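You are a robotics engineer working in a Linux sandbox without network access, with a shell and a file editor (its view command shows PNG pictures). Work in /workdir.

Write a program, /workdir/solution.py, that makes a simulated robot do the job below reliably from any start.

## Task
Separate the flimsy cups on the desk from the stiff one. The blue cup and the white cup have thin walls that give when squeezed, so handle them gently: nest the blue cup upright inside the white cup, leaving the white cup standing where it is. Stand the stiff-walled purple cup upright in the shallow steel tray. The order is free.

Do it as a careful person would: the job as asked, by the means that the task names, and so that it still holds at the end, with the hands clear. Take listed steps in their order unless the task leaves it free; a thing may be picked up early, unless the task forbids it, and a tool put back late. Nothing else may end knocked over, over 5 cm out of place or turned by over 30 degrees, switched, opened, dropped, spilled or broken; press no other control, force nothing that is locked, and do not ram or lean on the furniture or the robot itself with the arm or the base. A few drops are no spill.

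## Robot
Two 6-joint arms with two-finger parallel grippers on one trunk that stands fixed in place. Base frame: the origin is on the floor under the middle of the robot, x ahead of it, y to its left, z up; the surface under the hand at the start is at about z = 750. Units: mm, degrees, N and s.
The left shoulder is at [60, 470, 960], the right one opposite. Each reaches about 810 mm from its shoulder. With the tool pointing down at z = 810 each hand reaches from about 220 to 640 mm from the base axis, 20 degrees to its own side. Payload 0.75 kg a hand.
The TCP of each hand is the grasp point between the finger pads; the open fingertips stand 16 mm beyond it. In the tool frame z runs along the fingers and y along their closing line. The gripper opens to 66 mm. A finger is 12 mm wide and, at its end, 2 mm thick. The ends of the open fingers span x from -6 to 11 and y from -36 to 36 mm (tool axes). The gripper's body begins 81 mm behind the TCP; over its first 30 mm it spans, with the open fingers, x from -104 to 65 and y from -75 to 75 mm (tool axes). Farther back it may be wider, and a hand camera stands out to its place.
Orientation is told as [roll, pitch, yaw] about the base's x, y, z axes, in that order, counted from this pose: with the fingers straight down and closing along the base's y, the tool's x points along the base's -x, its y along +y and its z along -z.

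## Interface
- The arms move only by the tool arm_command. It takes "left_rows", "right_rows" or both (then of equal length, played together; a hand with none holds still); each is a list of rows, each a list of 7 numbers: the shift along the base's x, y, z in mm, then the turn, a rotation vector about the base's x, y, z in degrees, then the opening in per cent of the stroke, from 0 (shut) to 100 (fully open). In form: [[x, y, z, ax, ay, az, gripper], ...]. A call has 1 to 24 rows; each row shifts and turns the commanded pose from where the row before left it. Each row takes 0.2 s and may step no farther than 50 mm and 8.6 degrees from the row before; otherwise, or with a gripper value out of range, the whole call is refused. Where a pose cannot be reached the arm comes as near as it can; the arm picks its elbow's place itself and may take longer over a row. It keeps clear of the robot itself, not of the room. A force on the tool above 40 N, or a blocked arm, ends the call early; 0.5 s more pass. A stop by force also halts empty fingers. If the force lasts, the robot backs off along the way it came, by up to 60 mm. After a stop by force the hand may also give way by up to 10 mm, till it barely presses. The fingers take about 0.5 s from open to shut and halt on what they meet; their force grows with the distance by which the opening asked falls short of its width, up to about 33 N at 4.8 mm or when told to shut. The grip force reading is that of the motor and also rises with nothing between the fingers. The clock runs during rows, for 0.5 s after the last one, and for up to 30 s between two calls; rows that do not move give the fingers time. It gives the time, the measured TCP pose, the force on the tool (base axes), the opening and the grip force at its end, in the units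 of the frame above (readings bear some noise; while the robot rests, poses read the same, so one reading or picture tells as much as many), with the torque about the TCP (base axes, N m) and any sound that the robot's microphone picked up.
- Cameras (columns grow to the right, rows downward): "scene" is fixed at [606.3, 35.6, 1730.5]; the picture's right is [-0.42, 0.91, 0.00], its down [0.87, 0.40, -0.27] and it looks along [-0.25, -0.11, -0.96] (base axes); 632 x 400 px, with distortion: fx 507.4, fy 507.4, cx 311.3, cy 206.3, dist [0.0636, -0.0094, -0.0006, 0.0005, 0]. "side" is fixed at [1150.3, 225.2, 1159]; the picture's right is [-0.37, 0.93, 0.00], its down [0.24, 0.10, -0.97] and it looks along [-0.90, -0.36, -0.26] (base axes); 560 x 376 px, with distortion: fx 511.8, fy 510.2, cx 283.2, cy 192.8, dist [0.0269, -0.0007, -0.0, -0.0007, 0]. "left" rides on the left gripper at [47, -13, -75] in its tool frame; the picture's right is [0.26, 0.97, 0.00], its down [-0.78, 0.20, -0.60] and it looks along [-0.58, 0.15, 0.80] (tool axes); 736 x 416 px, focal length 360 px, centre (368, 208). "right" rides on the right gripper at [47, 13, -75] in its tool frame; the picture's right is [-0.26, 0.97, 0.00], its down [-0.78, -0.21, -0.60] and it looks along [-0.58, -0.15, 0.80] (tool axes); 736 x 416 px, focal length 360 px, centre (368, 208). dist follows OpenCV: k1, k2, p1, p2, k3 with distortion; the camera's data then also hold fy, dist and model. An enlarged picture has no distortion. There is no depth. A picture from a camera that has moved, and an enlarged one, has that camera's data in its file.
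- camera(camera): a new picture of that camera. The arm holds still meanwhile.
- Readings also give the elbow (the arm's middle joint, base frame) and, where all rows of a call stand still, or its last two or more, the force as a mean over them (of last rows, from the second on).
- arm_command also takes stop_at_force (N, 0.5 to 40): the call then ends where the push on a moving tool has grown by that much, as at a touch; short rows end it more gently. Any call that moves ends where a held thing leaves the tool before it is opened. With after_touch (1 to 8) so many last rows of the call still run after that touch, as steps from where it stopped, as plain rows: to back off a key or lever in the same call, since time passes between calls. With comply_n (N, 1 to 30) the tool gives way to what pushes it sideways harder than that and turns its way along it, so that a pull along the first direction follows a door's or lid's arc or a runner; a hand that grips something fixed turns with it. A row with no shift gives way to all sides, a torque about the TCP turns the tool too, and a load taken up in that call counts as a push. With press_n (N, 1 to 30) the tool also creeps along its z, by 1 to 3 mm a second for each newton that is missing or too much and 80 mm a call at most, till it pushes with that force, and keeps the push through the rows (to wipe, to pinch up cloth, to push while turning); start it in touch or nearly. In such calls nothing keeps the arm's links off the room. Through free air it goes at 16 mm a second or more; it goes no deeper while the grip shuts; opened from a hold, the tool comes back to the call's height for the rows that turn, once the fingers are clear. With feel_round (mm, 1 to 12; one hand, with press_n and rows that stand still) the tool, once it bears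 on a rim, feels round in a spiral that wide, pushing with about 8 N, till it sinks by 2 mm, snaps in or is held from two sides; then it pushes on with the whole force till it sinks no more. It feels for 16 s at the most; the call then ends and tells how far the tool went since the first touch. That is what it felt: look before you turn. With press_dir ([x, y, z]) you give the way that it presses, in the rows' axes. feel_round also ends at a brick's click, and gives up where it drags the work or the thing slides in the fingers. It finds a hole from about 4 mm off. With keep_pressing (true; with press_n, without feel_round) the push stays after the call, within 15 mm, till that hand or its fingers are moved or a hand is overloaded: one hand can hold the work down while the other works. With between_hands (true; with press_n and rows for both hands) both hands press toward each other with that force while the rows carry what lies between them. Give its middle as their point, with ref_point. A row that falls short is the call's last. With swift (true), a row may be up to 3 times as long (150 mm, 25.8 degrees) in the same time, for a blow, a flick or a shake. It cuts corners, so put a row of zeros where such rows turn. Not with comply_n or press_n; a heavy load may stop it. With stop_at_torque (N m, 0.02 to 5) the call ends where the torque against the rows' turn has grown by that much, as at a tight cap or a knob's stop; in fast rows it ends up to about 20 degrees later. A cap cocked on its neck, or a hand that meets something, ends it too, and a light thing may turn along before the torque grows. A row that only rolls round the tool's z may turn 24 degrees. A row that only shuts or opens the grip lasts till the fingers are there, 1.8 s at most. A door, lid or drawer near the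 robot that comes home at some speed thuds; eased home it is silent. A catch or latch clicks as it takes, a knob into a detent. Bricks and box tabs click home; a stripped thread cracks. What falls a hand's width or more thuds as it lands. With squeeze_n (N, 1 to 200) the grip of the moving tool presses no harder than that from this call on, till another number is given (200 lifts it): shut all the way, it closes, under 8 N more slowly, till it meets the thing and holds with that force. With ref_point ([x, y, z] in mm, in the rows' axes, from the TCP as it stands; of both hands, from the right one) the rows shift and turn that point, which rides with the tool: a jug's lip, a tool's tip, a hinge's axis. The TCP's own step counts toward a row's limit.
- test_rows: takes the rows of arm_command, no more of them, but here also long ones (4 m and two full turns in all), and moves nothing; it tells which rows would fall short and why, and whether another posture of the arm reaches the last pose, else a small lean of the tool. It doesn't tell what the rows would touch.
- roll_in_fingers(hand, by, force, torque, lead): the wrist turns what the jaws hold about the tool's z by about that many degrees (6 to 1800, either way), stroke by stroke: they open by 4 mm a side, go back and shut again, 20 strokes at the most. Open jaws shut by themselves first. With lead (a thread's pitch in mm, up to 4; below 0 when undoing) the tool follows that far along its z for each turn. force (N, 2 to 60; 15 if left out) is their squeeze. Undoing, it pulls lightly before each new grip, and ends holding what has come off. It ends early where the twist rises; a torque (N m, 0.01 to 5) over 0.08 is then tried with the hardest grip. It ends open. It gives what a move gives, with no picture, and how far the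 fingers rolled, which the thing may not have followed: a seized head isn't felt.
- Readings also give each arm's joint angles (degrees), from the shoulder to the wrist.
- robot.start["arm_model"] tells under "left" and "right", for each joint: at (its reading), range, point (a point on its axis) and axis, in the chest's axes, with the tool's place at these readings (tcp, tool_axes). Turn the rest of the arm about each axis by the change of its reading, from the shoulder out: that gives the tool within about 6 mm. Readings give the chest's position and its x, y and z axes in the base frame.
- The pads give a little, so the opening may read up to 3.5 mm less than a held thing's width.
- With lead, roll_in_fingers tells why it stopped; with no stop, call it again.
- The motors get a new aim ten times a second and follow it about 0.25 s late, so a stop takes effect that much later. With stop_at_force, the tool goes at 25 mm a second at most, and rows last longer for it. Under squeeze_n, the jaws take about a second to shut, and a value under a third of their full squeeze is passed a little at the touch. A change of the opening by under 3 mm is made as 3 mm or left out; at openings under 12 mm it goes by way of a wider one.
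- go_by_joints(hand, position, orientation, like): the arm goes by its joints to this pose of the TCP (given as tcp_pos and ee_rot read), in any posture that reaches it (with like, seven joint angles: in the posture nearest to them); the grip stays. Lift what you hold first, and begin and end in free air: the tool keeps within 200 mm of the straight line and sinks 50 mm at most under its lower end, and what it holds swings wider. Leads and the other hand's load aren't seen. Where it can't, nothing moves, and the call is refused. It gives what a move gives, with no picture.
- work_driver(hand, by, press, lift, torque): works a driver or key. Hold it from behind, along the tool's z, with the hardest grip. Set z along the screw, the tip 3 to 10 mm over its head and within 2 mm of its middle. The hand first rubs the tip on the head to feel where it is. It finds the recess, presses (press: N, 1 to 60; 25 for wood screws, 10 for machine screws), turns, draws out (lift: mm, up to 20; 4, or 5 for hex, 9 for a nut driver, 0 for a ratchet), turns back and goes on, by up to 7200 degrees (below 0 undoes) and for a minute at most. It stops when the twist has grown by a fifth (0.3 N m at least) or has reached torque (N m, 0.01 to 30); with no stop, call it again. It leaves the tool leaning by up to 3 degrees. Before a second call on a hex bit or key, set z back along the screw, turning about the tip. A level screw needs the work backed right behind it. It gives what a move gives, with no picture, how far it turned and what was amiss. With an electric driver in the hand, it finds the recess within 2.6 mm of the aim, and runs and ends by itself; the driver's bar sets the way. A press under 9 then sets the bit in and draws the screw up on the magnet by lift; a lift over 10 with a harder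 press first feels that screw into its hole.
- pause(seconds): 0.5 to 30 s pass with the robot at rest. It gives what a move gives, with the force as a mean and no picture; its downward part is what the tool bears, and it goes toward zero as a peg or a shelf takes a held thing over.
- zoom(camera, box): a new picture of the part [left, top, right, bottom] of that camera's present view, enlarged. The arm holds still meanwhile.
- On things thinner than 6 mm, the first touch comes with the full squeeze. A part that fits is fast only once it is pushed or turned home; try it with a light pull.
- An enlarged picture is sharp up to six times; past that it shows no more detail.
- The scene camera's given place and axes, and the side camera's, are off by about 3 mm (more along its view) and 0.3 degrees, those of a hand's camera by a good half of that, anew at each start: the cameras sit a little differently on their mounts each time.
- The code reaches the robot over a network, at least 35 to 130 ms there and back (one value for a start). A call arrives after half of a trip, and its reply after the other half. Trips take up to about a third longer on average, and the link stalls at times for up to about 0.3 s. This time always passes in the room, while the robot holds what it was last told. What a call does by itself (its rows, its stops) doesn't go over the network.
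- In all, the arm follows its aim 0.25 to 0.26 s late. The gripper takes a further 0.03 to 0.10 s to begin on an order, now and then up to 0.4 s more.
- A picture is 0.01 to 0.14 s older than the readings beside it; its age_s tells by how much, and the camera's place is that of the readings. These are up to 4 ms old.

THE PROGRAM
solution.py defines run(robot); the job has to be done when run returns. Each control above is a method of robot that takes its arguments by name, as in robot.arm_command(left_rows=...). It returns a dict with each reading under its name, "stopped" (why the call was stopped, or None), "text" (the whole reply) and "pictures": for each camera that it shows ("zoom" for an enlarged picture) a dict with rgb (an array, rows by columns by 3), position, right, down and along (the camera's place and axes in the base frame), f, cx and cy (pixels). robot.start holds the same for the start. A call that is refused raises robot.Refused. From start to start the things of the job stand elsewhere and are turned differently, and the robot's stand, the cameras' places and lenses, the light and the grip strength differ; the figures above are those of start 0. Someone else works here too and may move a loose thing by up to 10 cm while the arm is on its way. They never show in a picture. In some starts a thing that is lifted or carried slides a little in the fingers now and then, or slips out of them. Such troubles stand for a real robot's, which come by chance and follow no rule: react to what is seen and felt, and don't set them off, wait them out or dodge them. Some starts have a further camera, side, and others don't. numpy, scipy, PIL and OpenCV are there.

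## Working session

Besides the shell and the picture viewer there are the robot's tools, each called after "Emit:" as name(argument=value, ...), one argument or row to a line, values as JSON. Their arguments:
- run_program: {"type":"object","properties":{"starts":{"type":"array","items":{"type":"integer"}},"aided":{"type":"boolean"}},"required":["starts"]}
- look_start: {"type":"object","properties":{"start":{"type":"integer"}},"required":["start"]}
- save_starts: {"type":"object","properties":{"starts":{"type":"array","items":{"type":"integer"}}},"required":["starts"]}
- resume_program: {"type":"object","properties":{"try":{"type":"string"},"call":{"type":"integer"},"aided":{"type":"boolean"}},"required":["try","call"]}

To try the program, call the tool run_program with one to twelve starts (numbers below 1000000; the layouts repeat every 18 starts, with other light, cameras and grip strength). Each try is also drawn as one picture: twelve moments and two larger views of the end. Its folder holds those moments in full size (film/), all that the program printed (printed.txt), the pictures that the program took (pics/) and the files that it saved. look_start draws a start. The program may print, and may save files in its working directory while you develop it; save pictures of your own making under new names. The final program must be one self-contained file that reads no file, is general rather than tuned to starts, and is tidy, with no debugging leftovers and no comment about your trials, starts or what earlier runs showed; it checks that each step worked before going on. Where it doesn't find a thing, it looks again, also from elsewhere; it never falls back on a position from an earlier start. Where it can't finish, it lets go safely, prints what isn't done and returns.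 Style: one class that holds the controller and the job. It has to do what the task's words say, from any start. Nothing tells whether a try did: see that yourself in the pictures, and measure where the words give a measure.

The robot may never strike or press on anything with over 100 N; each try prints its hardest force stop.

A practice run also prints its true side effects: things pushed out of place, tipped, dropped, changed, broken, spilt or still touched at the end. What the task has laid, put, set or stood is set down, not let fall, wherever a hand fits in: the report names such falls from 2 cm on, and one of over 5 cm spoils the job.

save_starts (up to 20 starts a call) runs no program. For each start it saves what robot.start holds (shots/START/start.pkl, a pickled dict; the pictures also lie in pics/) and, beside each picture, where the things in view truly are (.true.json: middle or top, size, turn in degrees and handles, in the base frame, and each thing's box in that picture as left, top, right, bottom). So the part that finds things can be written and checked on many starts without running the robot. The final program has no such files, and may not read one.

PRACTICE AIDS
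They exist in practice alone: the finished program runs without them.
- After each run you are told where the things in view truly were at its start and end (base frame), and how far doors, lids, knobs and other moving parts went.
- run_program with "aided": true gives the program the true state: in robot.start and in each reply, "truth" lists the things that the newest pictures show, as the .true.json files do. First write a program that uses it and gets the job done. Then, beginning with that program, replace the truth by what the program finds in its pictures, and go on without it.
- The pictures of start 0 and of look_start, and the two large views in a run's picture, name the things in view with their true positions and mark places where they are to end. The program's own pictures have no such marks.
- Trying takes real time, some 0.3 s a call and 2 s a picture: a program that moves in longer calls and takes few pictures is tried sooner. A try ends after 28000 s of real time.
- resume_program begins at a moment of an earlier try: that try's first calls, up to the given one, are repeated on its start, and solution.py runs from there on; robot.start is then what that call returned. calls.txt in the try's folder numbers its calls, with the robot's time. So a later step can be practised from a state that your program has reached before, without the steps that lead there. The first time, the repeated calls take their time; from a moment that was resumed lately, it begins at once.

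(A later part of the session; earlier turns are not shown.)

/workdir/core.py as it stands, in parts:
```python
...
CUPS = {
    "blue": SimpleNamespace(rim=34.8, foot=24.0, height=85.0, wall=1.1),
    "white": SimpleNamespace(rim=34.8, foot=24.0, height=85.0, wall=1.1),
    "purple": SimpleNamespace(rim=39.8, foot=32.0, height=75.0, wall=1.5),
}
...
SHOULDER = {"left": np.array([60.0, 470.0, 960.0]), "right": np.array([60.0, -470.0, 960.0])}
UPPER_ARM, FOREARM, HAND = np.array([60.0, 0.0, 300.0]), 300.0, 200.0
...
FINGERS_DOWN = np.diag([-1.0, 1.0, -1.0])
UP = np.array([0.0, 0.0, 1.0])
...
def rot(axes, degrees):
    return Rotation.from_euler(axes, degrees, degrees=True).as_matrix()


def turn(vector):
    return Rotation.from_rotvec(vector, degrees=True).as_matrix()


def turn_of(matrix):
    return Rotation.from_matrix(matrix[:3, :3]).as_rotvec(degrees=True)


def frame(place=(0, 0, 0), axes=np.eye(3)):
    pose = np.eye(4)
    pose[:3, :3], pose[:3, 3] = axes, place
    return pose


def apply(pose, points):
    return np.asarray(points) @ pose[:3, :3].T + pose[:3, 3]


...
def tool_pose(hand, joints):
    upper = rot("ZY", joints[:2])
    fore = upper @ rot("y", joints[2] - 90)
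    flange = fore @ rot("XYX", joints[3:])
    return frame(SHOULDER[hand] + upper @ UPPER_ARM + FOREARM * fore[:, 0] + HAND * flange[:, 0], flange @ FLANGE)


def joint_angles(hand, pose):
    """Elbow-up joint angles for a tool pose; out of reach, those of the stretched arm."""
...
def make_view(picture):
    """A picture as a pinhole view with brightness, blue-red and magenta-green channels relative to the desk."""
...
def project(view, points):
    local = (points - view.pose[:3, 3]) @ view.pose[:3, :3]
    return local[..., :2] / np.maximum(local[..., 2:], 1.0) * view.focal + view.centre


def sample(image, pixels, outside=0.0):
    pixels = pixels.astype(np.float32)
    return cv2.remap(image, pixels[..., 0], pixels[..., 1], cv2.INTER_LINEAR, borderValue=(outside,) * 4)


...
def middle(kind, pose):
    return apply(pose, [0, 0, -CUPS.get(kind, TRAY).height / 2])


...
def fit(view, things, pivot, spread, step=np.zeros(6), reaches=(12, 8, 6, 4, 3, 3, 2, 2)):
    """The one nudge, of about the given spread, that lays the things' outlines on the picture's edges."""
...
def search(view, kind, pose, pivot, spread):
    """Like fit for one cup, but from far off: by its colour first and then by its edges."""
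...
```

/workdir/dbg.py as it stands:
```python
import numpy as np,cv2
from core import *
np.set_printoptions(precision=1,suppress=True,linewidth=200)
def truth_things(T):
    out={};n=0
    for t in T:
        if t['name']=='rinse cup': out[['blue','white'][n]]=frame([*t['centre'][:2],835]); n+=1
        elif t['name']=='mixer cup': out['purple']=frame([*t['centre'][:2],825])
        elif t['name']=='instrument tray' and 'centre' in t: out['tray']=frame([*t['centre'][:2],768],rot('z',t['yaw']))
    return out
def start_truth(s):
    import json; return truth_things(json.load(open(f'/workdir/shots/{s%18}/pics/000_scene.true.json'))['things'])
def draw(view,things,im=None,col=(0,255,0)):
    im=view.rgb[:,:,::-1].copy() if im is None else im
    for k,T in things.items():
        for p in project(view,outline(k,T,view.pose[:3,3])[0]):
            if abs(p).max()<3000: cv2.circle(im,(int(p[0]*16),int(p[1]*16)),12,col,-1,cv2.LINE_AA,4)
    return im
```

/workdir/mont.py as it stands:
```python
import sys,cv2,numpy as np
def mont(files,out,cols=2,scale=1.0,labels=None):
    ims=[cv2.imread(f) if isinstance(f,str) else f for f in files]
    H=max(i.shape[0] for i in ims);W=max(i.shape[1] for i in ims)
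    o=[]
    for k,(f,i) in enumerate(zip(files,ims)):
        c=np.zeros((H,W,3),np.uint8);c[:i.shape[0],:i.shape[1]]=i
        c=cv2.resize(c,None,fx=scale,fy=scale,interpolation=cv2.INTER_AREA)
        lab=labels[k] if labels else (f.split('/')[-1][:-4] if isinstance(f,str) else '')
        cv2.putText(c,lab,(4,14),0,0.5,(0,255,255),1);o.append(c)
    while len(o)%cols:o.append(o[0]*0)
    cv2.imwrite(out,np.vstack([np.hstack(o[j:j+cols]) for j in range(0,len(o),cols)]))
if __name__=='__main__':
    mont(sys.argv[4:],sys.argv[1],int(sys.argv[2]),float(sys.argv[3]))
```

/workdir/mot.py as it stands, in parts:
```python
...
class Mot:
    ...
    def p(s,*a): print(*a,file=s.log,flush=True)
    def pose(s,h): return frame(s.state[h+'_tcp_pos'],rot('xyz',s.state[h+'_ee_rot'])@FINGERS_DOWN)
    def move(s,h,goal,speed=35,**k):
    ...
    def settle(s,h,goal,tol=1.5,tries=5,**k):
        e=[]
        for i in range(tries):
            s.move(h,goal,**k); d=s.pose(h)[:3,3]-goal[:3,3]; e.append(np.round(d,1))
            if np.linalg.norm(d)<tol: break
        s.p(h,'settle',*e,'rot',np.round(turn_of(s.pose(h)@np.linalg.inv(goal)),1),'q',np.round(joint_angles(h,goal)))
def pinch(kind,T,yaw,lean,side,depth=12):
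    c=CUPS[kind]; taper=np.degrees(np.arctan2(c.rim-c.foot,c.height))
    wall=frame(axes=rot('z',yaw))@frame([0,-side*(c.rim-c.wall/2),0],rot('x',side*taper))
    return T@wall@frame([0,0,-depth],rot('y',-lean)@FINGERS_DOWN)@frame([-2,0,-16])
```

```bash
cd /workdir; sed -i 's/foot=24.0/foot=24.6/; s/foot=32.0/foot=33.6/' core.py; cat > solution.py <<'EOF'
import sys; sys.path.insert(0,'/workdir')
from mot import *
from dbg import truth_things,draw
import pickle
inv=np.linalg.inv
def run(robot):
    m=Mot(robot); log=[]; TH=truth_things(robot.start['truth'])
    park={h:tool_pose(h,np.array([0,-15,100,0,95,0.])) for h in SHOULDER}
    def tr(tag):
        st=m.state
        m.p(tag,st['time'],st[h+'_opening'],st[h+'_grasp_force'],[(t['centre'],t['tilt'],t['yaw']) for t in st['truth'] if 'cup' in t['name']],[x for x in st['text'].split('\n') if not x.startswith(('left','right','chest','time'))])
    def snap(h,tag):
        r=robot.camera(camera=h); log.append(dict(tag=tag,kind=k,hand=h,pic=r['pictures'][h],truth=r['truth'],pose=m.pose(h))); return make_view(r['pictures'][h])
    def side(tag):
        if 'side' not in robot.start['pictures']: return
        v=make_view(robot.start['pictures']['side']); X=m.pose(h)[:3,3]-[0,0,25]
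        c=project(v,X); w=70*v.focal[0]/np.linalg.norm(X-v.pose[:3,3])
        try: r=robot.zoom(camera='side',box=[int(x) for x in [max(0,c[0]-w*1.5),max(0,c[1]-w),min(560,c[0]+w*1.5),min(376,c[1]+w)]])
        except robot.Refused as e: return
        cv2.imwrite(f's{len(log):02d}_{tag}.png',r['pictures']['zoom']['rgb'][:,:,::-1])
    for h in SHOULDER: m.move(h,park[h])
    for h,k,dest,sd in (('right','blue',frame([0,0,7])@TH['white'],1),('left','purple',frame(TH['tray'][:3,3]+[0,0,60]),-1)):
        T=TH[k]
        def yaw_of(T):
            d=T[:2,3]-SHOULDER[h][:2]; return np.degrees(np.arctan2(d[1],d[0]))-sd*20
        for lean in range(10,70,5):
            if min(joint_angles(h,frame([0,0,100 if k=='blue' else 50])@pinch(k,X,yaw_of(X),lean,sd))[2] for X in (T,dest))>43: break
        m.p('lean',lean); G=pinch(k,T,yaw_of(T),lean,sd,12 if k=='blue' else 20); C=np.eye(4)
        m.grip[h]=100
        m.move(h,frame([0,0,40])@G@frame([35,sd*20,-100]))
        for back in (100,60):
            m.move(h,C@G@frame([back*.3,sd*20,-back*.95])); v=snap(h,'look')
            f=search(v,k,T,v.pose[:3,3],[8,8,8,3,3,3]); C=f.motion; m.p('look',f.step,f.hits,f.share)
        m.grip[h]=40
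        m.settle(h,C@frame([0,0,32])@G); m.settle(h,C@G); tr('down'); snap(h,'down'); side('down')
        m.grip[h]=0; m.state=robot.arm_command(**{h+'_rows':[[0,0,0,0,0,0,0]]*3},squeeze_n=5 if k=='blue' else 20); tr('shut'); side('shut')
        def inhand(tag,H):
            v=snap(h,tag); P=m.pose(h); f=search(v,k,P@H,apply(P,[0,0,10]),[4,4,4,6,6,6]); H2=inv(P)@f.motion@P@H
            W=inv(C)@P@H2
            m.p(tag,'inhand',f.step,f.doubt,f.hits,f.share,'H',H2[:3,3],'world',middle(k,W),round(np.degrees(np.arccos(W[2,2])),1))
            cv2.imwrite(f'h{len(log):02d}_{tag}.png',draw(v,{k:P@H2})); return H2
        H=inhand('shut',inv(m.pose(h))@C@T)
        m.move(h,C@frame([0,0,30])@G,20); tr('lift30'); H=inhand('lift',H); side('lift')
        up=100 if k=='blue' else 40
        m.move(h,C@frame([0,0,up+7])@G,20); tr('lifted'); H=inhand('lifted',H)
        D=dest@frame(axes=rot('z',yaw_of(dest)-yaw_of(T)))
        m.settle(h,C@frame([0,0,up])@D@inv(H),speed=25); tr('over'); H=inhand('over',H)
        for z in ((85,60,35,12) if k=='blue' else (20,1)):
            m.settle(h,C@frame([0,0,z])@D@inv(H),speed=15); tr(f'z{z}')
        H=inhand('low',H); side('low')
        m.grip[h]=25; m.state=robot.arm_command(**{h+'_rows':[[0,0,0,0,0,0,25]]*3}); tr('open'); side('open')
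        m.move(h,frame([0,0,60])@m.pose(h),20); tr('clear')
        m.move(h,park[h])
    pickle.dump(log,open('log.pkl','wb'))
EOF
```

```text
(no output)
```

Emit:
run_program(
  starts=[1,10,5],
  aided=true,
)

```text
start 1: the program ran to its end; ended at 101 s after 88 calls; force stops 0; side effects: none; picture: runs/006_start1/film.png
truly, at the start (base frame, mm): rinse cup middle [487.0, -184.0, 793.0], turned -101.0 degrees; rinse cup middle [503.0, -33.0, 793.0], turned 30.0 degrees; mixer cup middle [549.0, 83.0, 788.0], turned -4.0 degrees; instrument tray top [358.0, 65.0, 753.0], turned 95.0 degrees; instrument tray middle [358.0, 65.0, 759.0], turned 95.0 degrees
truly, at the end (base frame, mm): rinse cup middle [516.0, -34.0, 826.0], turned -88.0 degrees; rinse cup middle [515.0, -34.0, 793.0], turned 26.0 degrees; mixer cup middle [349.0, 64.0, 792.0], turned -38.0 degrees; instrument tray top [358.0, 65.0, 753.0], turned 95.0 degrees; treatment plan sheet middle [547.0, -497.0, 750.0], its own corners [[416.0, -623.0, 750.0], [622.0, -662.0, 751.0], [678.0, -370.0, 751.0], [472.0, -331.0, 750.0]], 100% lying open
truly, parts that move: desk phone nine key slides from 0 (shut) to 2 (open) mm: -0 at the start, -0 to -0 on the way, -0 at the end; desk phone zero key slides from 0 (shut) to 2 (open) mm: -0 at the start, -0 to -0 on the way, -0 at the end

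start 10: the program ran to its end; ended at 104 s after 86 calls; force stops 1, the hardest at 40 N; side effects: none; picture: runs/006_start10/film.png
truly, at the start (base frame, mm): rinse cup middle [599.0, -180.0, 793.0], turned -79.0 degrees; rinse cup middle [611.0, -73.0, 793.0], turned 109.0 degrees; mixer cup middle [571.0, 81.0, 788.0], turned 33.0 degrees; instrument tray top [413.0, -37.0, 753.0], turned 106.0 degrees; instrument tray middle [413.0, -37.0, 759.0], turned 106.0 degrees
truly, at the end (base frame, mm): rinse cup middle [621.0, -71.0, 826.0], turned -60.0 degrees; rinse cup middle [621.0, -71.0, 793.0], turned 119.0 degrees; mixer cup middle [414.0, -37.0, 792.0], turned 1.0 degrees; instrument tray top [413.0, -37.0, 753.0], turned 106.0 degrees; instrument tray middle [413.0, -37.0, 759.0], turned 106.0 degrees; pen middle [779.0, 131.0, 755.0], turned -22.0 degrees; treatment plan sheet middle [643.0, -439.0, 750.0], its own corners [[521.0, -575.0, 750.0], [730.0, -599.0, 751.0], [764.0, -304.0, 751.0], [555.0, -280.0, 750.0]], 100% lying open; sweet jar middle [638.0, 647.0, 936.0], turned -87.0 degrees
truly, parts that move: desk phone zero key slides from 0 (shut) to 2 (open) mm: -0 at the start, -0 to -0 on the way, -0 at the end; desk phone nine key slides from 0 (shut) to 2 (open) mm: -0 at the start, -0 to -0 on the way, -0 at the end

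start 5: the program ran to its end; ended at 121 s after 95 calls; force stops 0; side effects: cup tipped; cup tipped; cup was pushed out of place; mixer cup was let fall 3 cm into its place; picture: runs/006_start5/film.png
truly, at the start (base frame, mm): rinse cup middle [609.0, -150.0, 793.0], turned 35.0 degrees; rinse cup middle [716.0, -148.0, 793.0], turned -15.0 degrees; mixer cup middle [655.0, 247.0, 788.0], turned 6.0 degrees; instrument tray top [572.0, 7.0, 753.0], turned -21.0 degrees; instrument tray middle [572.0, 7.0, 759.0], turned -21.0 degrees
truly, at the end (base frame, mm): rinse cup middle [650.0, -172.0, 781.0], turned 86.0 degrees; rinse cup middle [682.0, -166.0, 778.0], turned -61.0 degrees; mixer cup middle [556.0, 30.0, 792.0], turned 36.0 degrees; instrument tray top [572.0, 7.0, 753.0], turned -21.0 degrees; instrument tray middle [572.0, 7.0, 759.0], turned -21.0 degrees; treatment plan sheet middle [605.0, -433.0, 750.0], its own corners [[487.0, -572.0, 750.0], [696.0, -590.0, 751.0], [723.0, -294.0, 751.0], [513.0, -276.0, 750.0]], 100% lying open
truly, parts that move: desk phone zero key slides from 0 (shut) to 2 (open) mm: -0 at the start, -0 to -0 on the way, -0 at the end; desk phone nine key slides from 0 (shut) to 2 (open) mm: -0 at the start, -0 to -0 on the way, -0 at the end; cove light switch turns from -9 (shut) to 9 (open) degrees: 9 at the start, 9 to 9 on the way, 9 at the end; wall spot switch turns from -9 (shut) to 9 (open) degrees: 9 at the start, 9 to 9 on the way, 9 at the end; shelf light switch turns from -9 (shut) to 9 (open) degrees: 9 at the start, 9 to 9 on the way, 9 at the end
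```

```bash
cd /workdir; for s in 1 5; do echo == $s; grep -v settle runs/006_start$s/log.txt | python3 -c "
import sys,re
for l in sys.stdin: print(re.sub(r'\s+',' ',re.sub(r'-?\d+\.\d+(e-?\+?\d+)?',lambda m:'%g'%round(float(m.group()),1),l))[:210])"; done; python3 mont.py pics/a.png 4 0.65 $(ls runs/006_start1/[sh][0-9]*.png | sort -t/ -k3.2 | head -12)
```

```text
== 1
lean 15 
look [ 1.3 2. -0.2 3.2 -1.1 0.4] {'blue': 124} {'blue': 0.9} 
look [ 1. 0.4 1.2 3.5 -1. 0. ] {'blue': 103.6} {'blue': 0.8} 
down 19.4 25.9 0 [([487, -184, 793], 0, -101), ([503, -33, 793], 0, 30), ([549, 83, 788], 0, -4)] [] 
shut 22.5 2.5 6.9 [([484, -182, 794], 2, -94), ([503, -33, 793], 0, 30), ([549, 83, 788], 0, -4)] [] 
shut inhand [-4.2 -1.8 0.6 1.5 -1.8 5.7] [2.5 0.8 0.5 0.4 1.1 4.6] {'blue': 48} {'blue': 1} H [ 5.3 32.2 3. ] world [ 480.5 -185.6 794. ] 2.2 
lift30 24.2 2.5 6.3 [([485, -185, 823], 2, -93), ([503, -33, 793], 0, 30), ([549, 83, 788], 0, -4)] [] 
lift inhand [-1.4 1. -1.5 -0.5 -2. 1. ] [2.3 1.2 1. 0.5 2.3 4.6] {'blue': 26.5} {'blue': 0.5} H [ 7.9 33.1 4.9] world [ 480.7 -186.9 822.6] 3.4 
lifted 26.6 2.5 6.3 [([487, -192, 902], 2, -95), ([503, -33, 793], 0, 30), ([549, 83, 788], 0, -4)] [] 
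lifted inhand [ 1.5 -1. 1.6 -0. 1.6 -1.3] [2.4 1.2 0.6 0.4 1. 4.5] {'blue': 48} {'blue': 1} H [ 5.2 32.3 3.4] world [ 484.2 -187.8 903.8] 2.4 
over 32.6 2.5 6.3 [([508, -39, 907], 1, -90), ([503, -33, 793], 0, 30), ([549, 83, 788], 0, -4)] [] 
over inhand [-0.1 0.3 -0. -0.2 -0.2 -0.1] [2.2 1.3 0.5 0.3 1. 4.6] {'blue': 48} {'blue': 1} H [ 5.3 32.6 3.6] world [503.8 -32. 898.8] 0.1 
z85 38 2.5 6.5 [([506, -41, 890], 1, -89), ([503, -33, 793], 0, 30), ([549, 83, 788], 0, -4)] [] 
z60 42 2.5 4.7 [([509, -38, 876], 0, -89), ([502, -32, 792], 0, 30), ([549, 83, 788], 0, -4)] [] 
z35 45.3 2.5 4.6 [([511, -36, 854], 5, -89), ([512, -34, 793], 0, 27), ([549, 83, 788], 0, -4)] [] 
z12 47.7 2.5 4.9 [([512, -35, 833], 4, -89), ([514, -34, 793], 2, 27), ([549, 83, 788], 0, -4)] [] 
low inhand [ 0.1 1.5 3. 6.4 2.1 -1.1] [2.3 1.4 2. 0.8 2.3 4.6] {'blue': 22} {'blue': 0.5} H [ 2.4 33.8 -2.3] world [503.3 -28.1 818.2] 6.6 
open 49.5 16.6 0.1 [([516, -34, 826], 0, -88), ([515, -34, 793], 0, 26), ([549, 83, 788], 0, -4)] [] 
clear 51.4 16.6 0 [([516, -34, 826], 0, -88), ([515, -34, 793], 0, 26), ([549, 83, 788], 0, -4)] [] 
lean 15 
look [ 4.4 2. -0.5 -2.7 0.4 1.1] {'purple': 117.6} {'purple': 1} 
look [ 4.9 1.5 0.3 -2.6 0.7 0.8] {'purple': 103.2} {'purple': 0.9} 
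down 72.7 25.9 0.1 [([516, -34, 826], 0, -88), ([515, -34, 793], 0, 26), ([549, 83, 788], 0, -4)] [] 
shut 75.2 3.8 16.7 [([516, -34, 826], 0, -88), ([515, -34, 793], 0, 26), ([544, 89, 788], 0, -16)] [] 
shut inhand [ 0.3 4.4 -1.9 0.4 -3. -1.4] [2.8 0.8 0.5 0.3 0.9 4.2] {'purple': 37.1} {'purple': 0.6} H [ -2.6 -36.8 -1.6] world [549.4 87.9 785.1] 2.9 
lift30 77 3.8 16.7 [([516, -34, 826], 0, -88), ([515, -34, 793], 0, 26), ([546, 90, 816], 1, -15)] [] 
lift inhand [-0.1 -0.3 0.5 -0.1 -3. 0.2] [2.6 0.8 0.6 0.5 1.4 4.4] {'purple': 28.4} {'purple': 0.5} H [ -2. -37.3 -1.7] world [552.4 87.5 813.5] 6.2 
lifted 78.5 3.8 16.2 [([516, -34, 826], 0, -88), ([515, -34, 793], 0, 26), ([547, 89, 838], 1, -14)] [] 
lifted inhand [ 0.5 0.1 -1.1 0.3 2.3 0.4] [2.6 0.7 0.5 0.4 0.8 4.4] {'purple': 35.8} {'purple': 0.6} H [ -3.1 -36.8 -0.6] world [553.3 84.8 834.7] 4 
over 83.9 3.8 16.8 [([516, -34, 826], 0, -88), ([515, -34, 793], 0, 26), ([354, 69, 838], 3, -30)] [] 
over inhand [ 0.7 0.2 -1.1 -0.1 -1.3 0.7] [2.4 1.3 0.5 0.3 1. 4.4] {'purple': 36} {'purple': 0.6} H [ -3.4 -36.2 0.9] world [359. 64.5 828.3] 1.2 
z20 87.3 3.8 16.3 [([516, -34, 826], 0, -88), ([515, -34, 793], 0, 26), ([352, 69, 820], 4, -31)] [] 
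z1 92.6 2.9 14.1 [([516, -34, 826], 0, -88), ([515, -34, 793], 0, 26), ([352, 66, 802], 3, -37)] [] 
low inhand [-0.7 1. -0.4 0.5 5.2 -1.7] [2.3 1.4 0.5 0.4 0.9 4.4] {'purple': 31.4} {'purple': 0.6} H [ -2.9 -35.3 -0.3] world [355.1 64.8 793.2] 5.1 
open 94.3 16.7 0.1 [([516, -34, 826], 0, -88), ([515, -34, 793], 0, 26), ([349, 64, 792], 0, -38)] [] 
clear 96.2 16.7 0.1 [([516, -34, 826], 0, -88), ([515, -34, 793], 0, 26), ([349, 64, 792], 0, -38)] [] 
== 5
lean 50 
look [16.1 0.2 2.8 -1.8 -1.6 -1.4] {'blue': 107} {'blue': 0.9} 
look [14.4 -1.1 1.8 -1.9 -1.3 -1.5] {'blue': 83} {'blue': 0.9} 
down 20.7 26 0 [([609, -150, 793], 0, 35), ([716, -148, 793], 0, -15), ([655, 247, 788], 0, 6)] [] 
shut 23.5 5 5.7 [([605, -151, 794], 4, 43), ([716, -148, 793], 0, -15), ([655, 247, 788], 0, 6)] [] 
shut inhand [-1.8 -1.1 -0.4 -1.3 -0.8 2.4] [2.6 0.3 0.3 0.4 0.5 4.6] {'blue': 32.9} {'blue': 0.4} H [-1.9 32.3 9.3] world [ 606.4 -152. 791.4] 1.5 
lift30 25.2 5 5.2 [([606, -152, 825], 4, 43), ([716, -148, 793], 0, -15), ([655, 247, 788], 0, 6)] [] 
lift inhand [-2. -0.8 -2.6 1.8 -2.7 3.1] [2.5 0.5 0.3 0.4 0.3 4.6] {'blue': 42.9} {'blue': 0.6} H [ 2.1 31.5 7.3] world [ 603.4 -154.3 818.4] 3.4 
lifted 27.5 5 5 [([606, -147, 905], 5, 43), ([716, -148, 793], 0, -15), ([655, 247, 788], 0, 6)] [] 
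lifted inhand [-0.7 0.1 0.1 0.3 0.5 0.8] [2.4 0.7 0.3 0.4 0.3 4.6] {'blue': 47.1} {'blue': 0.6} H [ 2.5 31.7 6.3] world [ 599.7 -150.8 895.8] 2.8 
over 31.3 5 5.4 [([727, -152, 911], 3, 32), ([716, -148, 793], 0, -15), ([655, 247, 788], 0, 6)] [] 
over inhand [ 3.8 1.2 0.8 1.4 8.3 -4.8] [2.6 0.3 0.4 0.4 0.5 4.6] {'blue': 17.2} {'blue': 0.2} H [-3.4 33.3 10.3] world [ 716.2 -146.4 902. ] 8.8 
z85 34.3 5 5.3 [([724, -152, 895], 12, 38), ([716, -148, 793], 0, -15), ([655, 247, 788], 0, 6)] [] 
z60 36.6 4.7 5 [([726, -151, 870], 14, 36), ([723, -149, 796], 8, -16), ([655, 247, 788], 0, 6)] [] 
z35 42.2 4.7 4.2 [([730, -151, 846], 16, 35), ([740, -150, 795], 8, -9), ([655, 247, 788], 0, 6)] [] 
z12 47.6 4.7 4.2 [([729, -149, 825], 17, 36), ([738, -147, 798], 16, -1), ([655, 247, 788], 0, 6)] [] 
low inhand [ 0.1 -0.8 1.8 0.7 -11.9 -0.3] [2.6 0.4 0.7 0.8 0.7 4.5] {'blue': 25.1} {'blue': 0.4} H [-4.8 32.5 8.5] world [ 725.7 -148.4 816.7] 12.2 
open 49.3 16.7 0.4 [([721, -152, 828], 25, 37), ([733, -148, 799], 24, -2), ([655, 247, 788], 0, 6)] [] 
clear 51.1 16.4 0 [([713, -159, 827], 30, 37), ([729, -156, 799], 30, -4), ([655, 247, 788], 0, 6)] [] 
lean 30 
look [10.5 10.6 3.7 -3.8 4.9 4.1] {'purple': 104.5} {'purple': 0.9} 
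look [ 6.4 10.8 -0.5 -4.3 3. 3.5] {'purple': 94.2} {'purple': 1} 
down 70.7 26 0.3 [([650, -172, 781], 85, 86), ([682, -166, 778], 84, -61), ([651, 251, 788], 1, 6)] [] 
shut 72.7 4 23.1 [([650, -172, 781], 85, 86), ([682, -166, 778], 84, -61), ([642, 250, 792], 7, -10)] [] 
shut inhand [ -1.9 4.1 -2.5 -3.1 -10.8 -1.4] [2.8 0.4 0.5 0.5 0.8 4.3] {'purple': 31.5} {'purple': 0.4} H [ -5.1 -33.3 -3.8] world [655.3 249.9 788.5] 11 
lift30 74.4 4 23.5 [([650, -172, 781], 85, 86), ([682, -166, 778], 84, -61), ([642, 254, 816], 6, -10)] [] 
lift inhand [ 5.4 1.6 -5. 3.8 -11. 6.5] [2.4 0.5 1.2 1.4 1.6 4.4] {'purple': 28.7} {'purple': 0.4} H [ -7.1 -32.2 4.6] world [667.2 255.6 808.3] 21.1 
lifted 76 4 18.8 [([650, -172, 781], 85, 86), ([682, -166, 778], 84, -61), ([650, 255, 838], 10, -5)] [] 
lifted inhand [ 0.6 -1.2 -1.2 0.3 -3.2 -0. ] [2.3 0.8 1. 1.8 1.2 4.3] {'purple': 33.7} {'purple': 0.5} H [ -6.4 -33.2 5.7] world [673.1 253.4 832.5] 25.7 
over 88.4 2.5 23.1 [([650, -172, 781], 85, 86), ([682, -166, 778], 84, -61), ([328, 208, 810], 13, -29)] [] 
over inhand [ 0.5 -0.4 -2.6 1.6 -1.8 0.7] [2.6 0.4 0.9 0.4 1.3 4.5] {'purple': 25} {'purple': 0.4} H [ -6.8 -33.2 9.3] world [345.6 216.5 779. ] 6.3 
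z20 111.4 1.9 19.1 [([650, -172, 781], 85, 86), ([682, -166, 778], 84, -61), ([540, 17, 836], 11, 0)] [] 
z1 115.3 1.9 19.3 [([650, -172, 781], 85, 86), ([682, -166, 778], 84, -61), ([540, 17, 839], 11, 0)] [] 
low inhand [-0.7 -2. -5.7 -3.6 -2.2 -0.4] [2.5 0.7 0.9 0.8 1.1 4.4] {'purple': 35.8} {'purple': 0.6} H [ -5.5 -33.6 12.9] world [529.5 15.6 807.7] 7.7 
open 117 17.1 0.1 [([650, -172, 781], 85, 86), ([682, -166, 778], 84, -61), ([537, 22, 792], 0, 0)] [] 
clear 117.9 17.1 0.1 [([650, -172, 781], 85, 86), ([682, -166, 778], 84, -61), ([537, 22, 792], 0, 0)] [] 
```

View /workdir/pics/a.png

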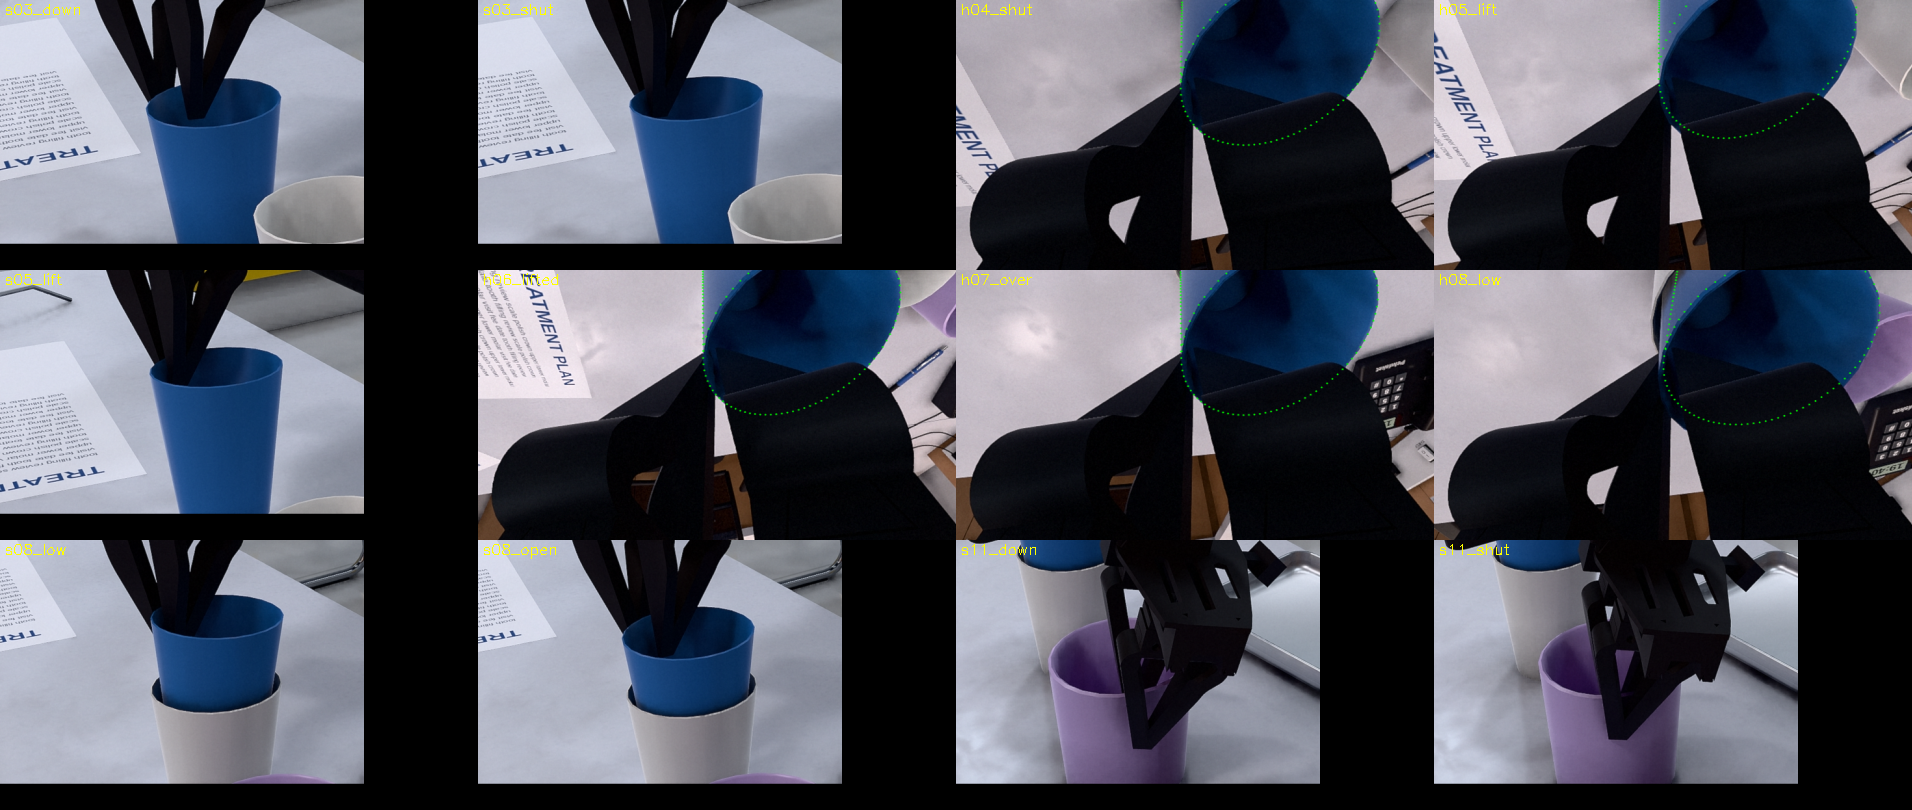

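```bash
cd /workdir
cat > an3.py <<'EOF'
import pickle,sys,time
from dbg import *
from scipy.optimize import least_squares
inv=np.linalg.inv
# finger face
s=pickle.load(open('shots/3/start.pkl','rb')); ims=[]
for h,y in (('right',-33),('left',33)):
    v=make_view(s['pictures'][h]); P=frame(s[h+'_tcp_pos'],rot('xyz',s[h+'_ee_rot'])@FINGERS_DOWN)
    X,Z=np.meshgrid(np.arange(-40,40,.125),np.arange(-60,25,.125))
    im=sample(v.rgb.astype(np.float32),project(v,apply(P,np.dstack([X,X*0+y,Z]))))
    im=(255*(im/255)**.4).astype(np.uint8)[:,:,::-1].copy()
    for x in range(-40,40,10): cv2.line(im,((x+40)*8,0),((x+40)*8,700),(0,0,255) if x==0 else (0,160,0),1)
    for z in range(-60,25,10): cv2.line(im,(0,(z+60)*8),(700,(z+60)*8),(0,0,255) if z==0 else (0,160,0),1)
    ims.append(im)
cv2.imwrite('pics/a.png',cv2.resize(np.hstack(ims),None,fx=.7,fy=.7,interpolation=cv2.INTER_AREA))
def grav(h,q):
    P=tool_pose(h,q); W=apply(P,[0,0,-200]); S=SHOULDER[h]; E=S+rot('ZY',q[:2])@UPPER_ARM; o=rot('z',q[0])[:,0]
    G=apply(P,[-10,0,-120]); ms=[(.8,(S+E)/2),(.7,(E+W)/2),(.8,G)]
    fore=rot('ZY',[q[0],q[1]+q[2]-90]); tq=np.cross(G-W,-UP)*.8
    return np.array([0,sum(m*(p-S)@o for m,p in ms),sum(m*(p-E)@o for m,p in ms[1:]),tq@fore[:,0],tq@(fore@rot('x',q[3]))[:,1],0])/100
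for s in (3,10,1,9):
    TH=start_truth(s); D={'left':[],'right':[]}
    for l,step in pickle.load(open(f'fit{s}.pkl','rb')):
        if 'l50' in l['tag'] or 'l45' in l['tag']: continue
        v=make_view(l['pic']); k=l['kind']; piv=v.pose[:3,3]; sp=np.array([30,30,30,10,10,10.])
        f=fit(v,{k:T for k,T in TH.items() if k!='tray'},piv,sp,step,(8,6,4,3,2,2,2))
        if f.share[k]<.8: continue
        K=f.knowledge-np.diag(1/sp**2); Cv=inv(K+1e-4*np.eye(6))+np.diag([.5,.5,.5,.15,.15,.15])**2
        D[l['hand']].append((l['pose'],piv,f.step,np.linalg.cholesky(inv(Cv)).T,l['tag'],inv(f.motion)@l['pose']))
    for h in D:
        def mA(x,P): return frame(x[6:9])@P@frame(x[:3],turn(x[3:6]))
        def mB(x,P):
            q=joint_angles(h,P); return tool_pose(h,q+x[6:12])@frame(x[:3],turn(x[3:6]))
        def mC(x,P):
            q=joint_angles(h,P); return tool_pose(h,q+x[6:12]+x[12:18]*grav(h,q))@frame(x[:3],turn(x[3:6]))
        for name,m,sg in (('tool',mA,[5]*3+[4]*3+[5]*3),('joint',mB,[2]*3+[.2]*3+[2]*6),('both',mB,[5]*3+[4]*3+[1]*6),('sag',mC,[2]*3+[.2]*3+[2]*6+[.3,.3,.5,2,2,1])):
            def res(x):
                r=[]
                for P,piv,step,W,tag,Pt in D[h]:
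                    M=P@inv(m(x,P)); r.append(W@(np.r_[apply(M,piv)-piv,turn_of(M)]-step))
                return np.r_[np.concatenate(r),x/sg]
            o=least_squares(res,np.zeros(len(sg)))
            print(s,h,len(D[h]),name,'chi2/n',round(2*o.cost/len(D[h]),1),o.x)
EOF
python3 an3.py
```

```text
3 left 4 tool chi2/n 52.2 [-0.4  5.5 -1.4 -1.2  0.5 -0.6 -3.6  1.  -1.4]
3 left 4 joint chi2/n 35.4 [ 1.   5.  -1.1  0.4 -0.  -0.  -0.9 -0.1  0.5  2.5  0.3 -2.6]
3 left 4 both chi2/n 31.3 [ 1.7  6.3 -4.1  1.3 -0.3 -3.3 -1.3  0.4  0.1  3.4  0.3 -0.2]
3 left 4 sag chi2/n 35.0 [ 0.7  5.1 -0.8  0.4 -0.1 -0.  -0.9  0.7  0.1  2.5  0.3 -2.6  0.  -0.1  0.1  1.1 -0.2  0. ]
3 right 11 tool chi2/n 10.9 [ 2.  -1.3 -6.5  1.   0.1  0.2 -0.2  3.9 -5.5]
3 right 11 joint chi2/n 7.1 [ 2.   0.2 -4.1  0.2  0.   0.   0.5  0.5 -0.2 -1.1 -0.4  1.2]
3 right 11 both chi2/n 6.6 [ 2.1  0.2 -4.5  0.3  0.   1.1  0.5  0.6 -0.2 -1.  -0.4  0.1]
3 right 11 sag chi2/n 6.3 [ 2.2  0.3 -5.9  0.2 -0.1  0.   0.5  1.3 -1.  -1.1 -0.3  1.2  0.  -0.1  0.2 -0.4 -1.2  0. ]
10 left 3 tool chi2/n 84.4 [-1.6 -3.1  0.8 -4.   0.2  3.  -3.5  1.1 -4. ]
10 left 3 joint chi2/n 49.1 [-0.9 -0.6 -1.9 -0.5 -0.1 -0.  -1.8  0.2  1.2  5.5 -1.  -2.1]
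10 left 3 both chi2/n 46.6 [-1.4 -1.4 -5.5 -1.8 -0.4 -0.7 -1.3  0.7  0.8  4.  -0.9 -0. ]
10 left 3 sag chi2/n 43.6 [ 0.2 -0.4 -2.4 -0.4 -0.  -0.  -1.9  3.8  0.3  5.7 -0.9 -2.2  0.  -0.5  0.2 -3.5 -0.7  0. ]
10 right 9 tool chi2/n 49.9 [ 3.5 -0.7 -2.9  1.9 -1.2  0.1  0.4  8.  -3.2]
10 right 9 joint chi2/n 28.1 [ 3.4 -1.6  1.5  0.5 -0.2  0.   1.3 -0.3  0.6 -2.4 -1.8  2.8]
10 right 9 both chi2/n 27.1 [ 4.2 -1.6  1.6  0.8 -0.3  2.4  1.3 -0.1  0.2 -2.1 -1.4  0.2]
10 right 9 sag chi2/n 25.5 [ 2.2 -1.3  0.4  0.4 -0.4  0.   1.3 -0.6  0.  -2.3 -0.8  2.8 -0.   0.1  0.2  2.3 -2.9  0. ]
1 left 8 tool chi2/n 126.2 [-0.9 -2.7 -4.1 -1.2  1.   4.6  0.4  3.2 -3.7]
1 left 8 joint chi2/n 101.3 [ 1.3 -1.3 -5.2  0.3  0.   0.  -0.6  0.9 -0.9  2.4  1.1  2.4]
1 left 8 both chi2/n 100.7 [ 1.2 -1.4 -6.8  0.4 -0.   2.2 -0.5  1.1 -1.   2.5  1.1  0.1]
1 left 8 sag chi2/n 97.0 [ 0.3 -1.3 -2.1  0.2 -0.2  0.  -0.6  0.3 -0.8  2.5  0.6  2.4  0.   0.   0.1  3.9  2.9  0. ]
1 right 11 tool chi2/n 42.3 [ 0.6 -0.6  4.7  1.4  3.5 -1.1  2.7 -6.2  1.8]
1 right 11 joint chi2/n 16.0 [-3.  -0.1 -0.2  0.2  0.4 -0.  -0.3  1.3 -2.  -1.6  3.7 -0.6]
1 right 11 both chi2/n 15.9 [-2.8  0.  -0.2  0.4  0.9 -0.8 -0.4  1.  -1.4 -1.4  3.  -0.1]
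1 right 11 sag chi2/n 15.0 [-2.3 -0.2  0.3  0.2  0.3 -0.  -0.3  1.6 -0.2 -1.6  3.8 -0.6  0.  -0.  -0.6  0.3  1.4  0. ]
9 left 9 tool chi2/n 38.7 [-6.3 -0.8 -0.7 -3.1 -1.4  0.1 -4.  -0.6 -0.6]
9 left 9 joint chi2/n 13.6 [ 0.3 -0.5  1.2 -0.2 -0.  -0.  -1.8 -0.4  0.4  3.8 -0.9 -3. ]
9 left 9 both chi2/n 14.5 [ 0.3 -0.1  1.5 -0.6 -0.1 -2.6 -1.7 -0.3  0.4  3.4 -0.9 -0.2]
9 left 9 sag chi2/n 13.2 [-0.2 -0.4  1.4 -0.3  0.1 -0.  -1.8 -0.5 -0.2  3.8 -1.2 -3.  -0.   0.   0.3 -0.5  0.1  0. ]
9 right 6 tool chi2/n 38.2 [ 2.  -2.9  3.9 -0.5  0.1  2.8 -0.5 -6.1  2.7]
9 right 6 joint chi2/n 4.6 [ 2.2 -1.1 -1.2  0.  -0.2  0.  -0.9  0.1 -0.1  2.1  0.9  0.7]
9 right 6 both chi2/n 4.8 [ 2.3 -1.5 -2.   0.1 -0.2  0.7 -0.8  0.2 -0.3  2.   1.   0. ]
9 right 6 sag chi2/n 4.3 [ 2.  -1.1 -1.2  0.1 -0.2  0.  -0.9  0.1  0.3  2.1  1.1  0.7 -0.  -0.  -0.1  1.  -0.4  0. ]
```

View /workdir/pics/a.png

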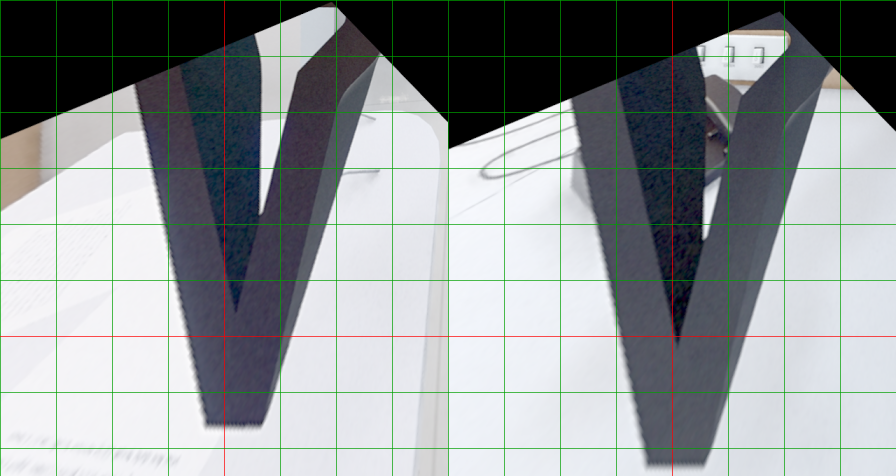

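```bash
cd /workdir
cat > an4.py <<'EOF'
import pickle
from dbg import *
from mont import mont
ims=[]
for s in (3,10,1,9):
    L=pickle.load(open(f'runs/005_start{s}/log.pkl','rb'))
    l=[l for l in L if l['tag']=='zoom tray'][0]
    if s in (10,9): ims.append(l['pic']['rgb'][:,:,::-1])
for s in (0,13):
    p=pickle.load(open(f'shots/{s}/start.pkl','rb'))['pictures']['side']; v=make_view(p); c=project(v,start_truth(s)['tray'][:3,3]).astype(int)
    ims.append(cv2.resize(v.rgb[max(0,c[1]-45):c[1]+45,c[0]-80:c[0]+80,::-1],None,fx=4,fy=4,interpolation=cv2.INTER_CUBIC))
acc=[]
for s in range(18):
    st=pickle.load(open(f'shots/{s}/start.pkl','rb'))
    acc.append(make_view(st['pictures']['right']).dark); acc.append(make_view(st['pictures']['left']).dark[:,::-1])
    if s<3:
      for h in ('left','right'):
        P=frame(st[h+'_tcp_pos'],rot('xyz',st[h+'_ee_rot'])@FINGERS_DOWN); print(h,np.round((np.linalg.inv(P)@make_view(st['pictures'][h]).pose)[:3].T,3).tolist())
ims.append(cv2.cvtColor((255-255*np.mean(acc,0)).astype(np.uint8),cv2.COLOR_GRAY2BGR))
ims.append(pickle.load(open(f'runs/005_start1/log.pkl','rb'))[0]['pic']['rgb'][:,:,::-1])
mont(ims,'pics/a.png',2,0.85)
EOF
python3 an4.py
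```

```text
left [[0.256, 0.967, -0.002], [-0.776, 0.205, -0.597], [-0.577, 0.154, 0.802], [46.992, -12.816, -74.893]]
right [[-0.255, 0.967, -0.001], [-0.775, -0.205, -0.597], [-0.578, -0.152, 0.802], [46.837, 13.099, -76.575]]
left [[0.255, 0.967, 0.001], [-0.775, 0.205, -0.598], [-0.579, 0.151, 0.801], [47.122, -13.087, -74.838]]
right [[-0.257, 0.966, -0.001], [-0.775, -0.206, -0.598], [-0.578, -0.153, 0.802], [47.143, 13.248, -76.459]]
left [[0.255, 0.967, -0.0], [-0.777, 0.205, -0.596], [-0.576, 0.152, 0.803], [46.791, -12.788, -74.718]]
right [[-0.257, 0.967, 0.001], [-0.776, -0.206, -0.596], [-0.576, -0.154, 0.803], [47.011, 13.047, -76.567]]
```

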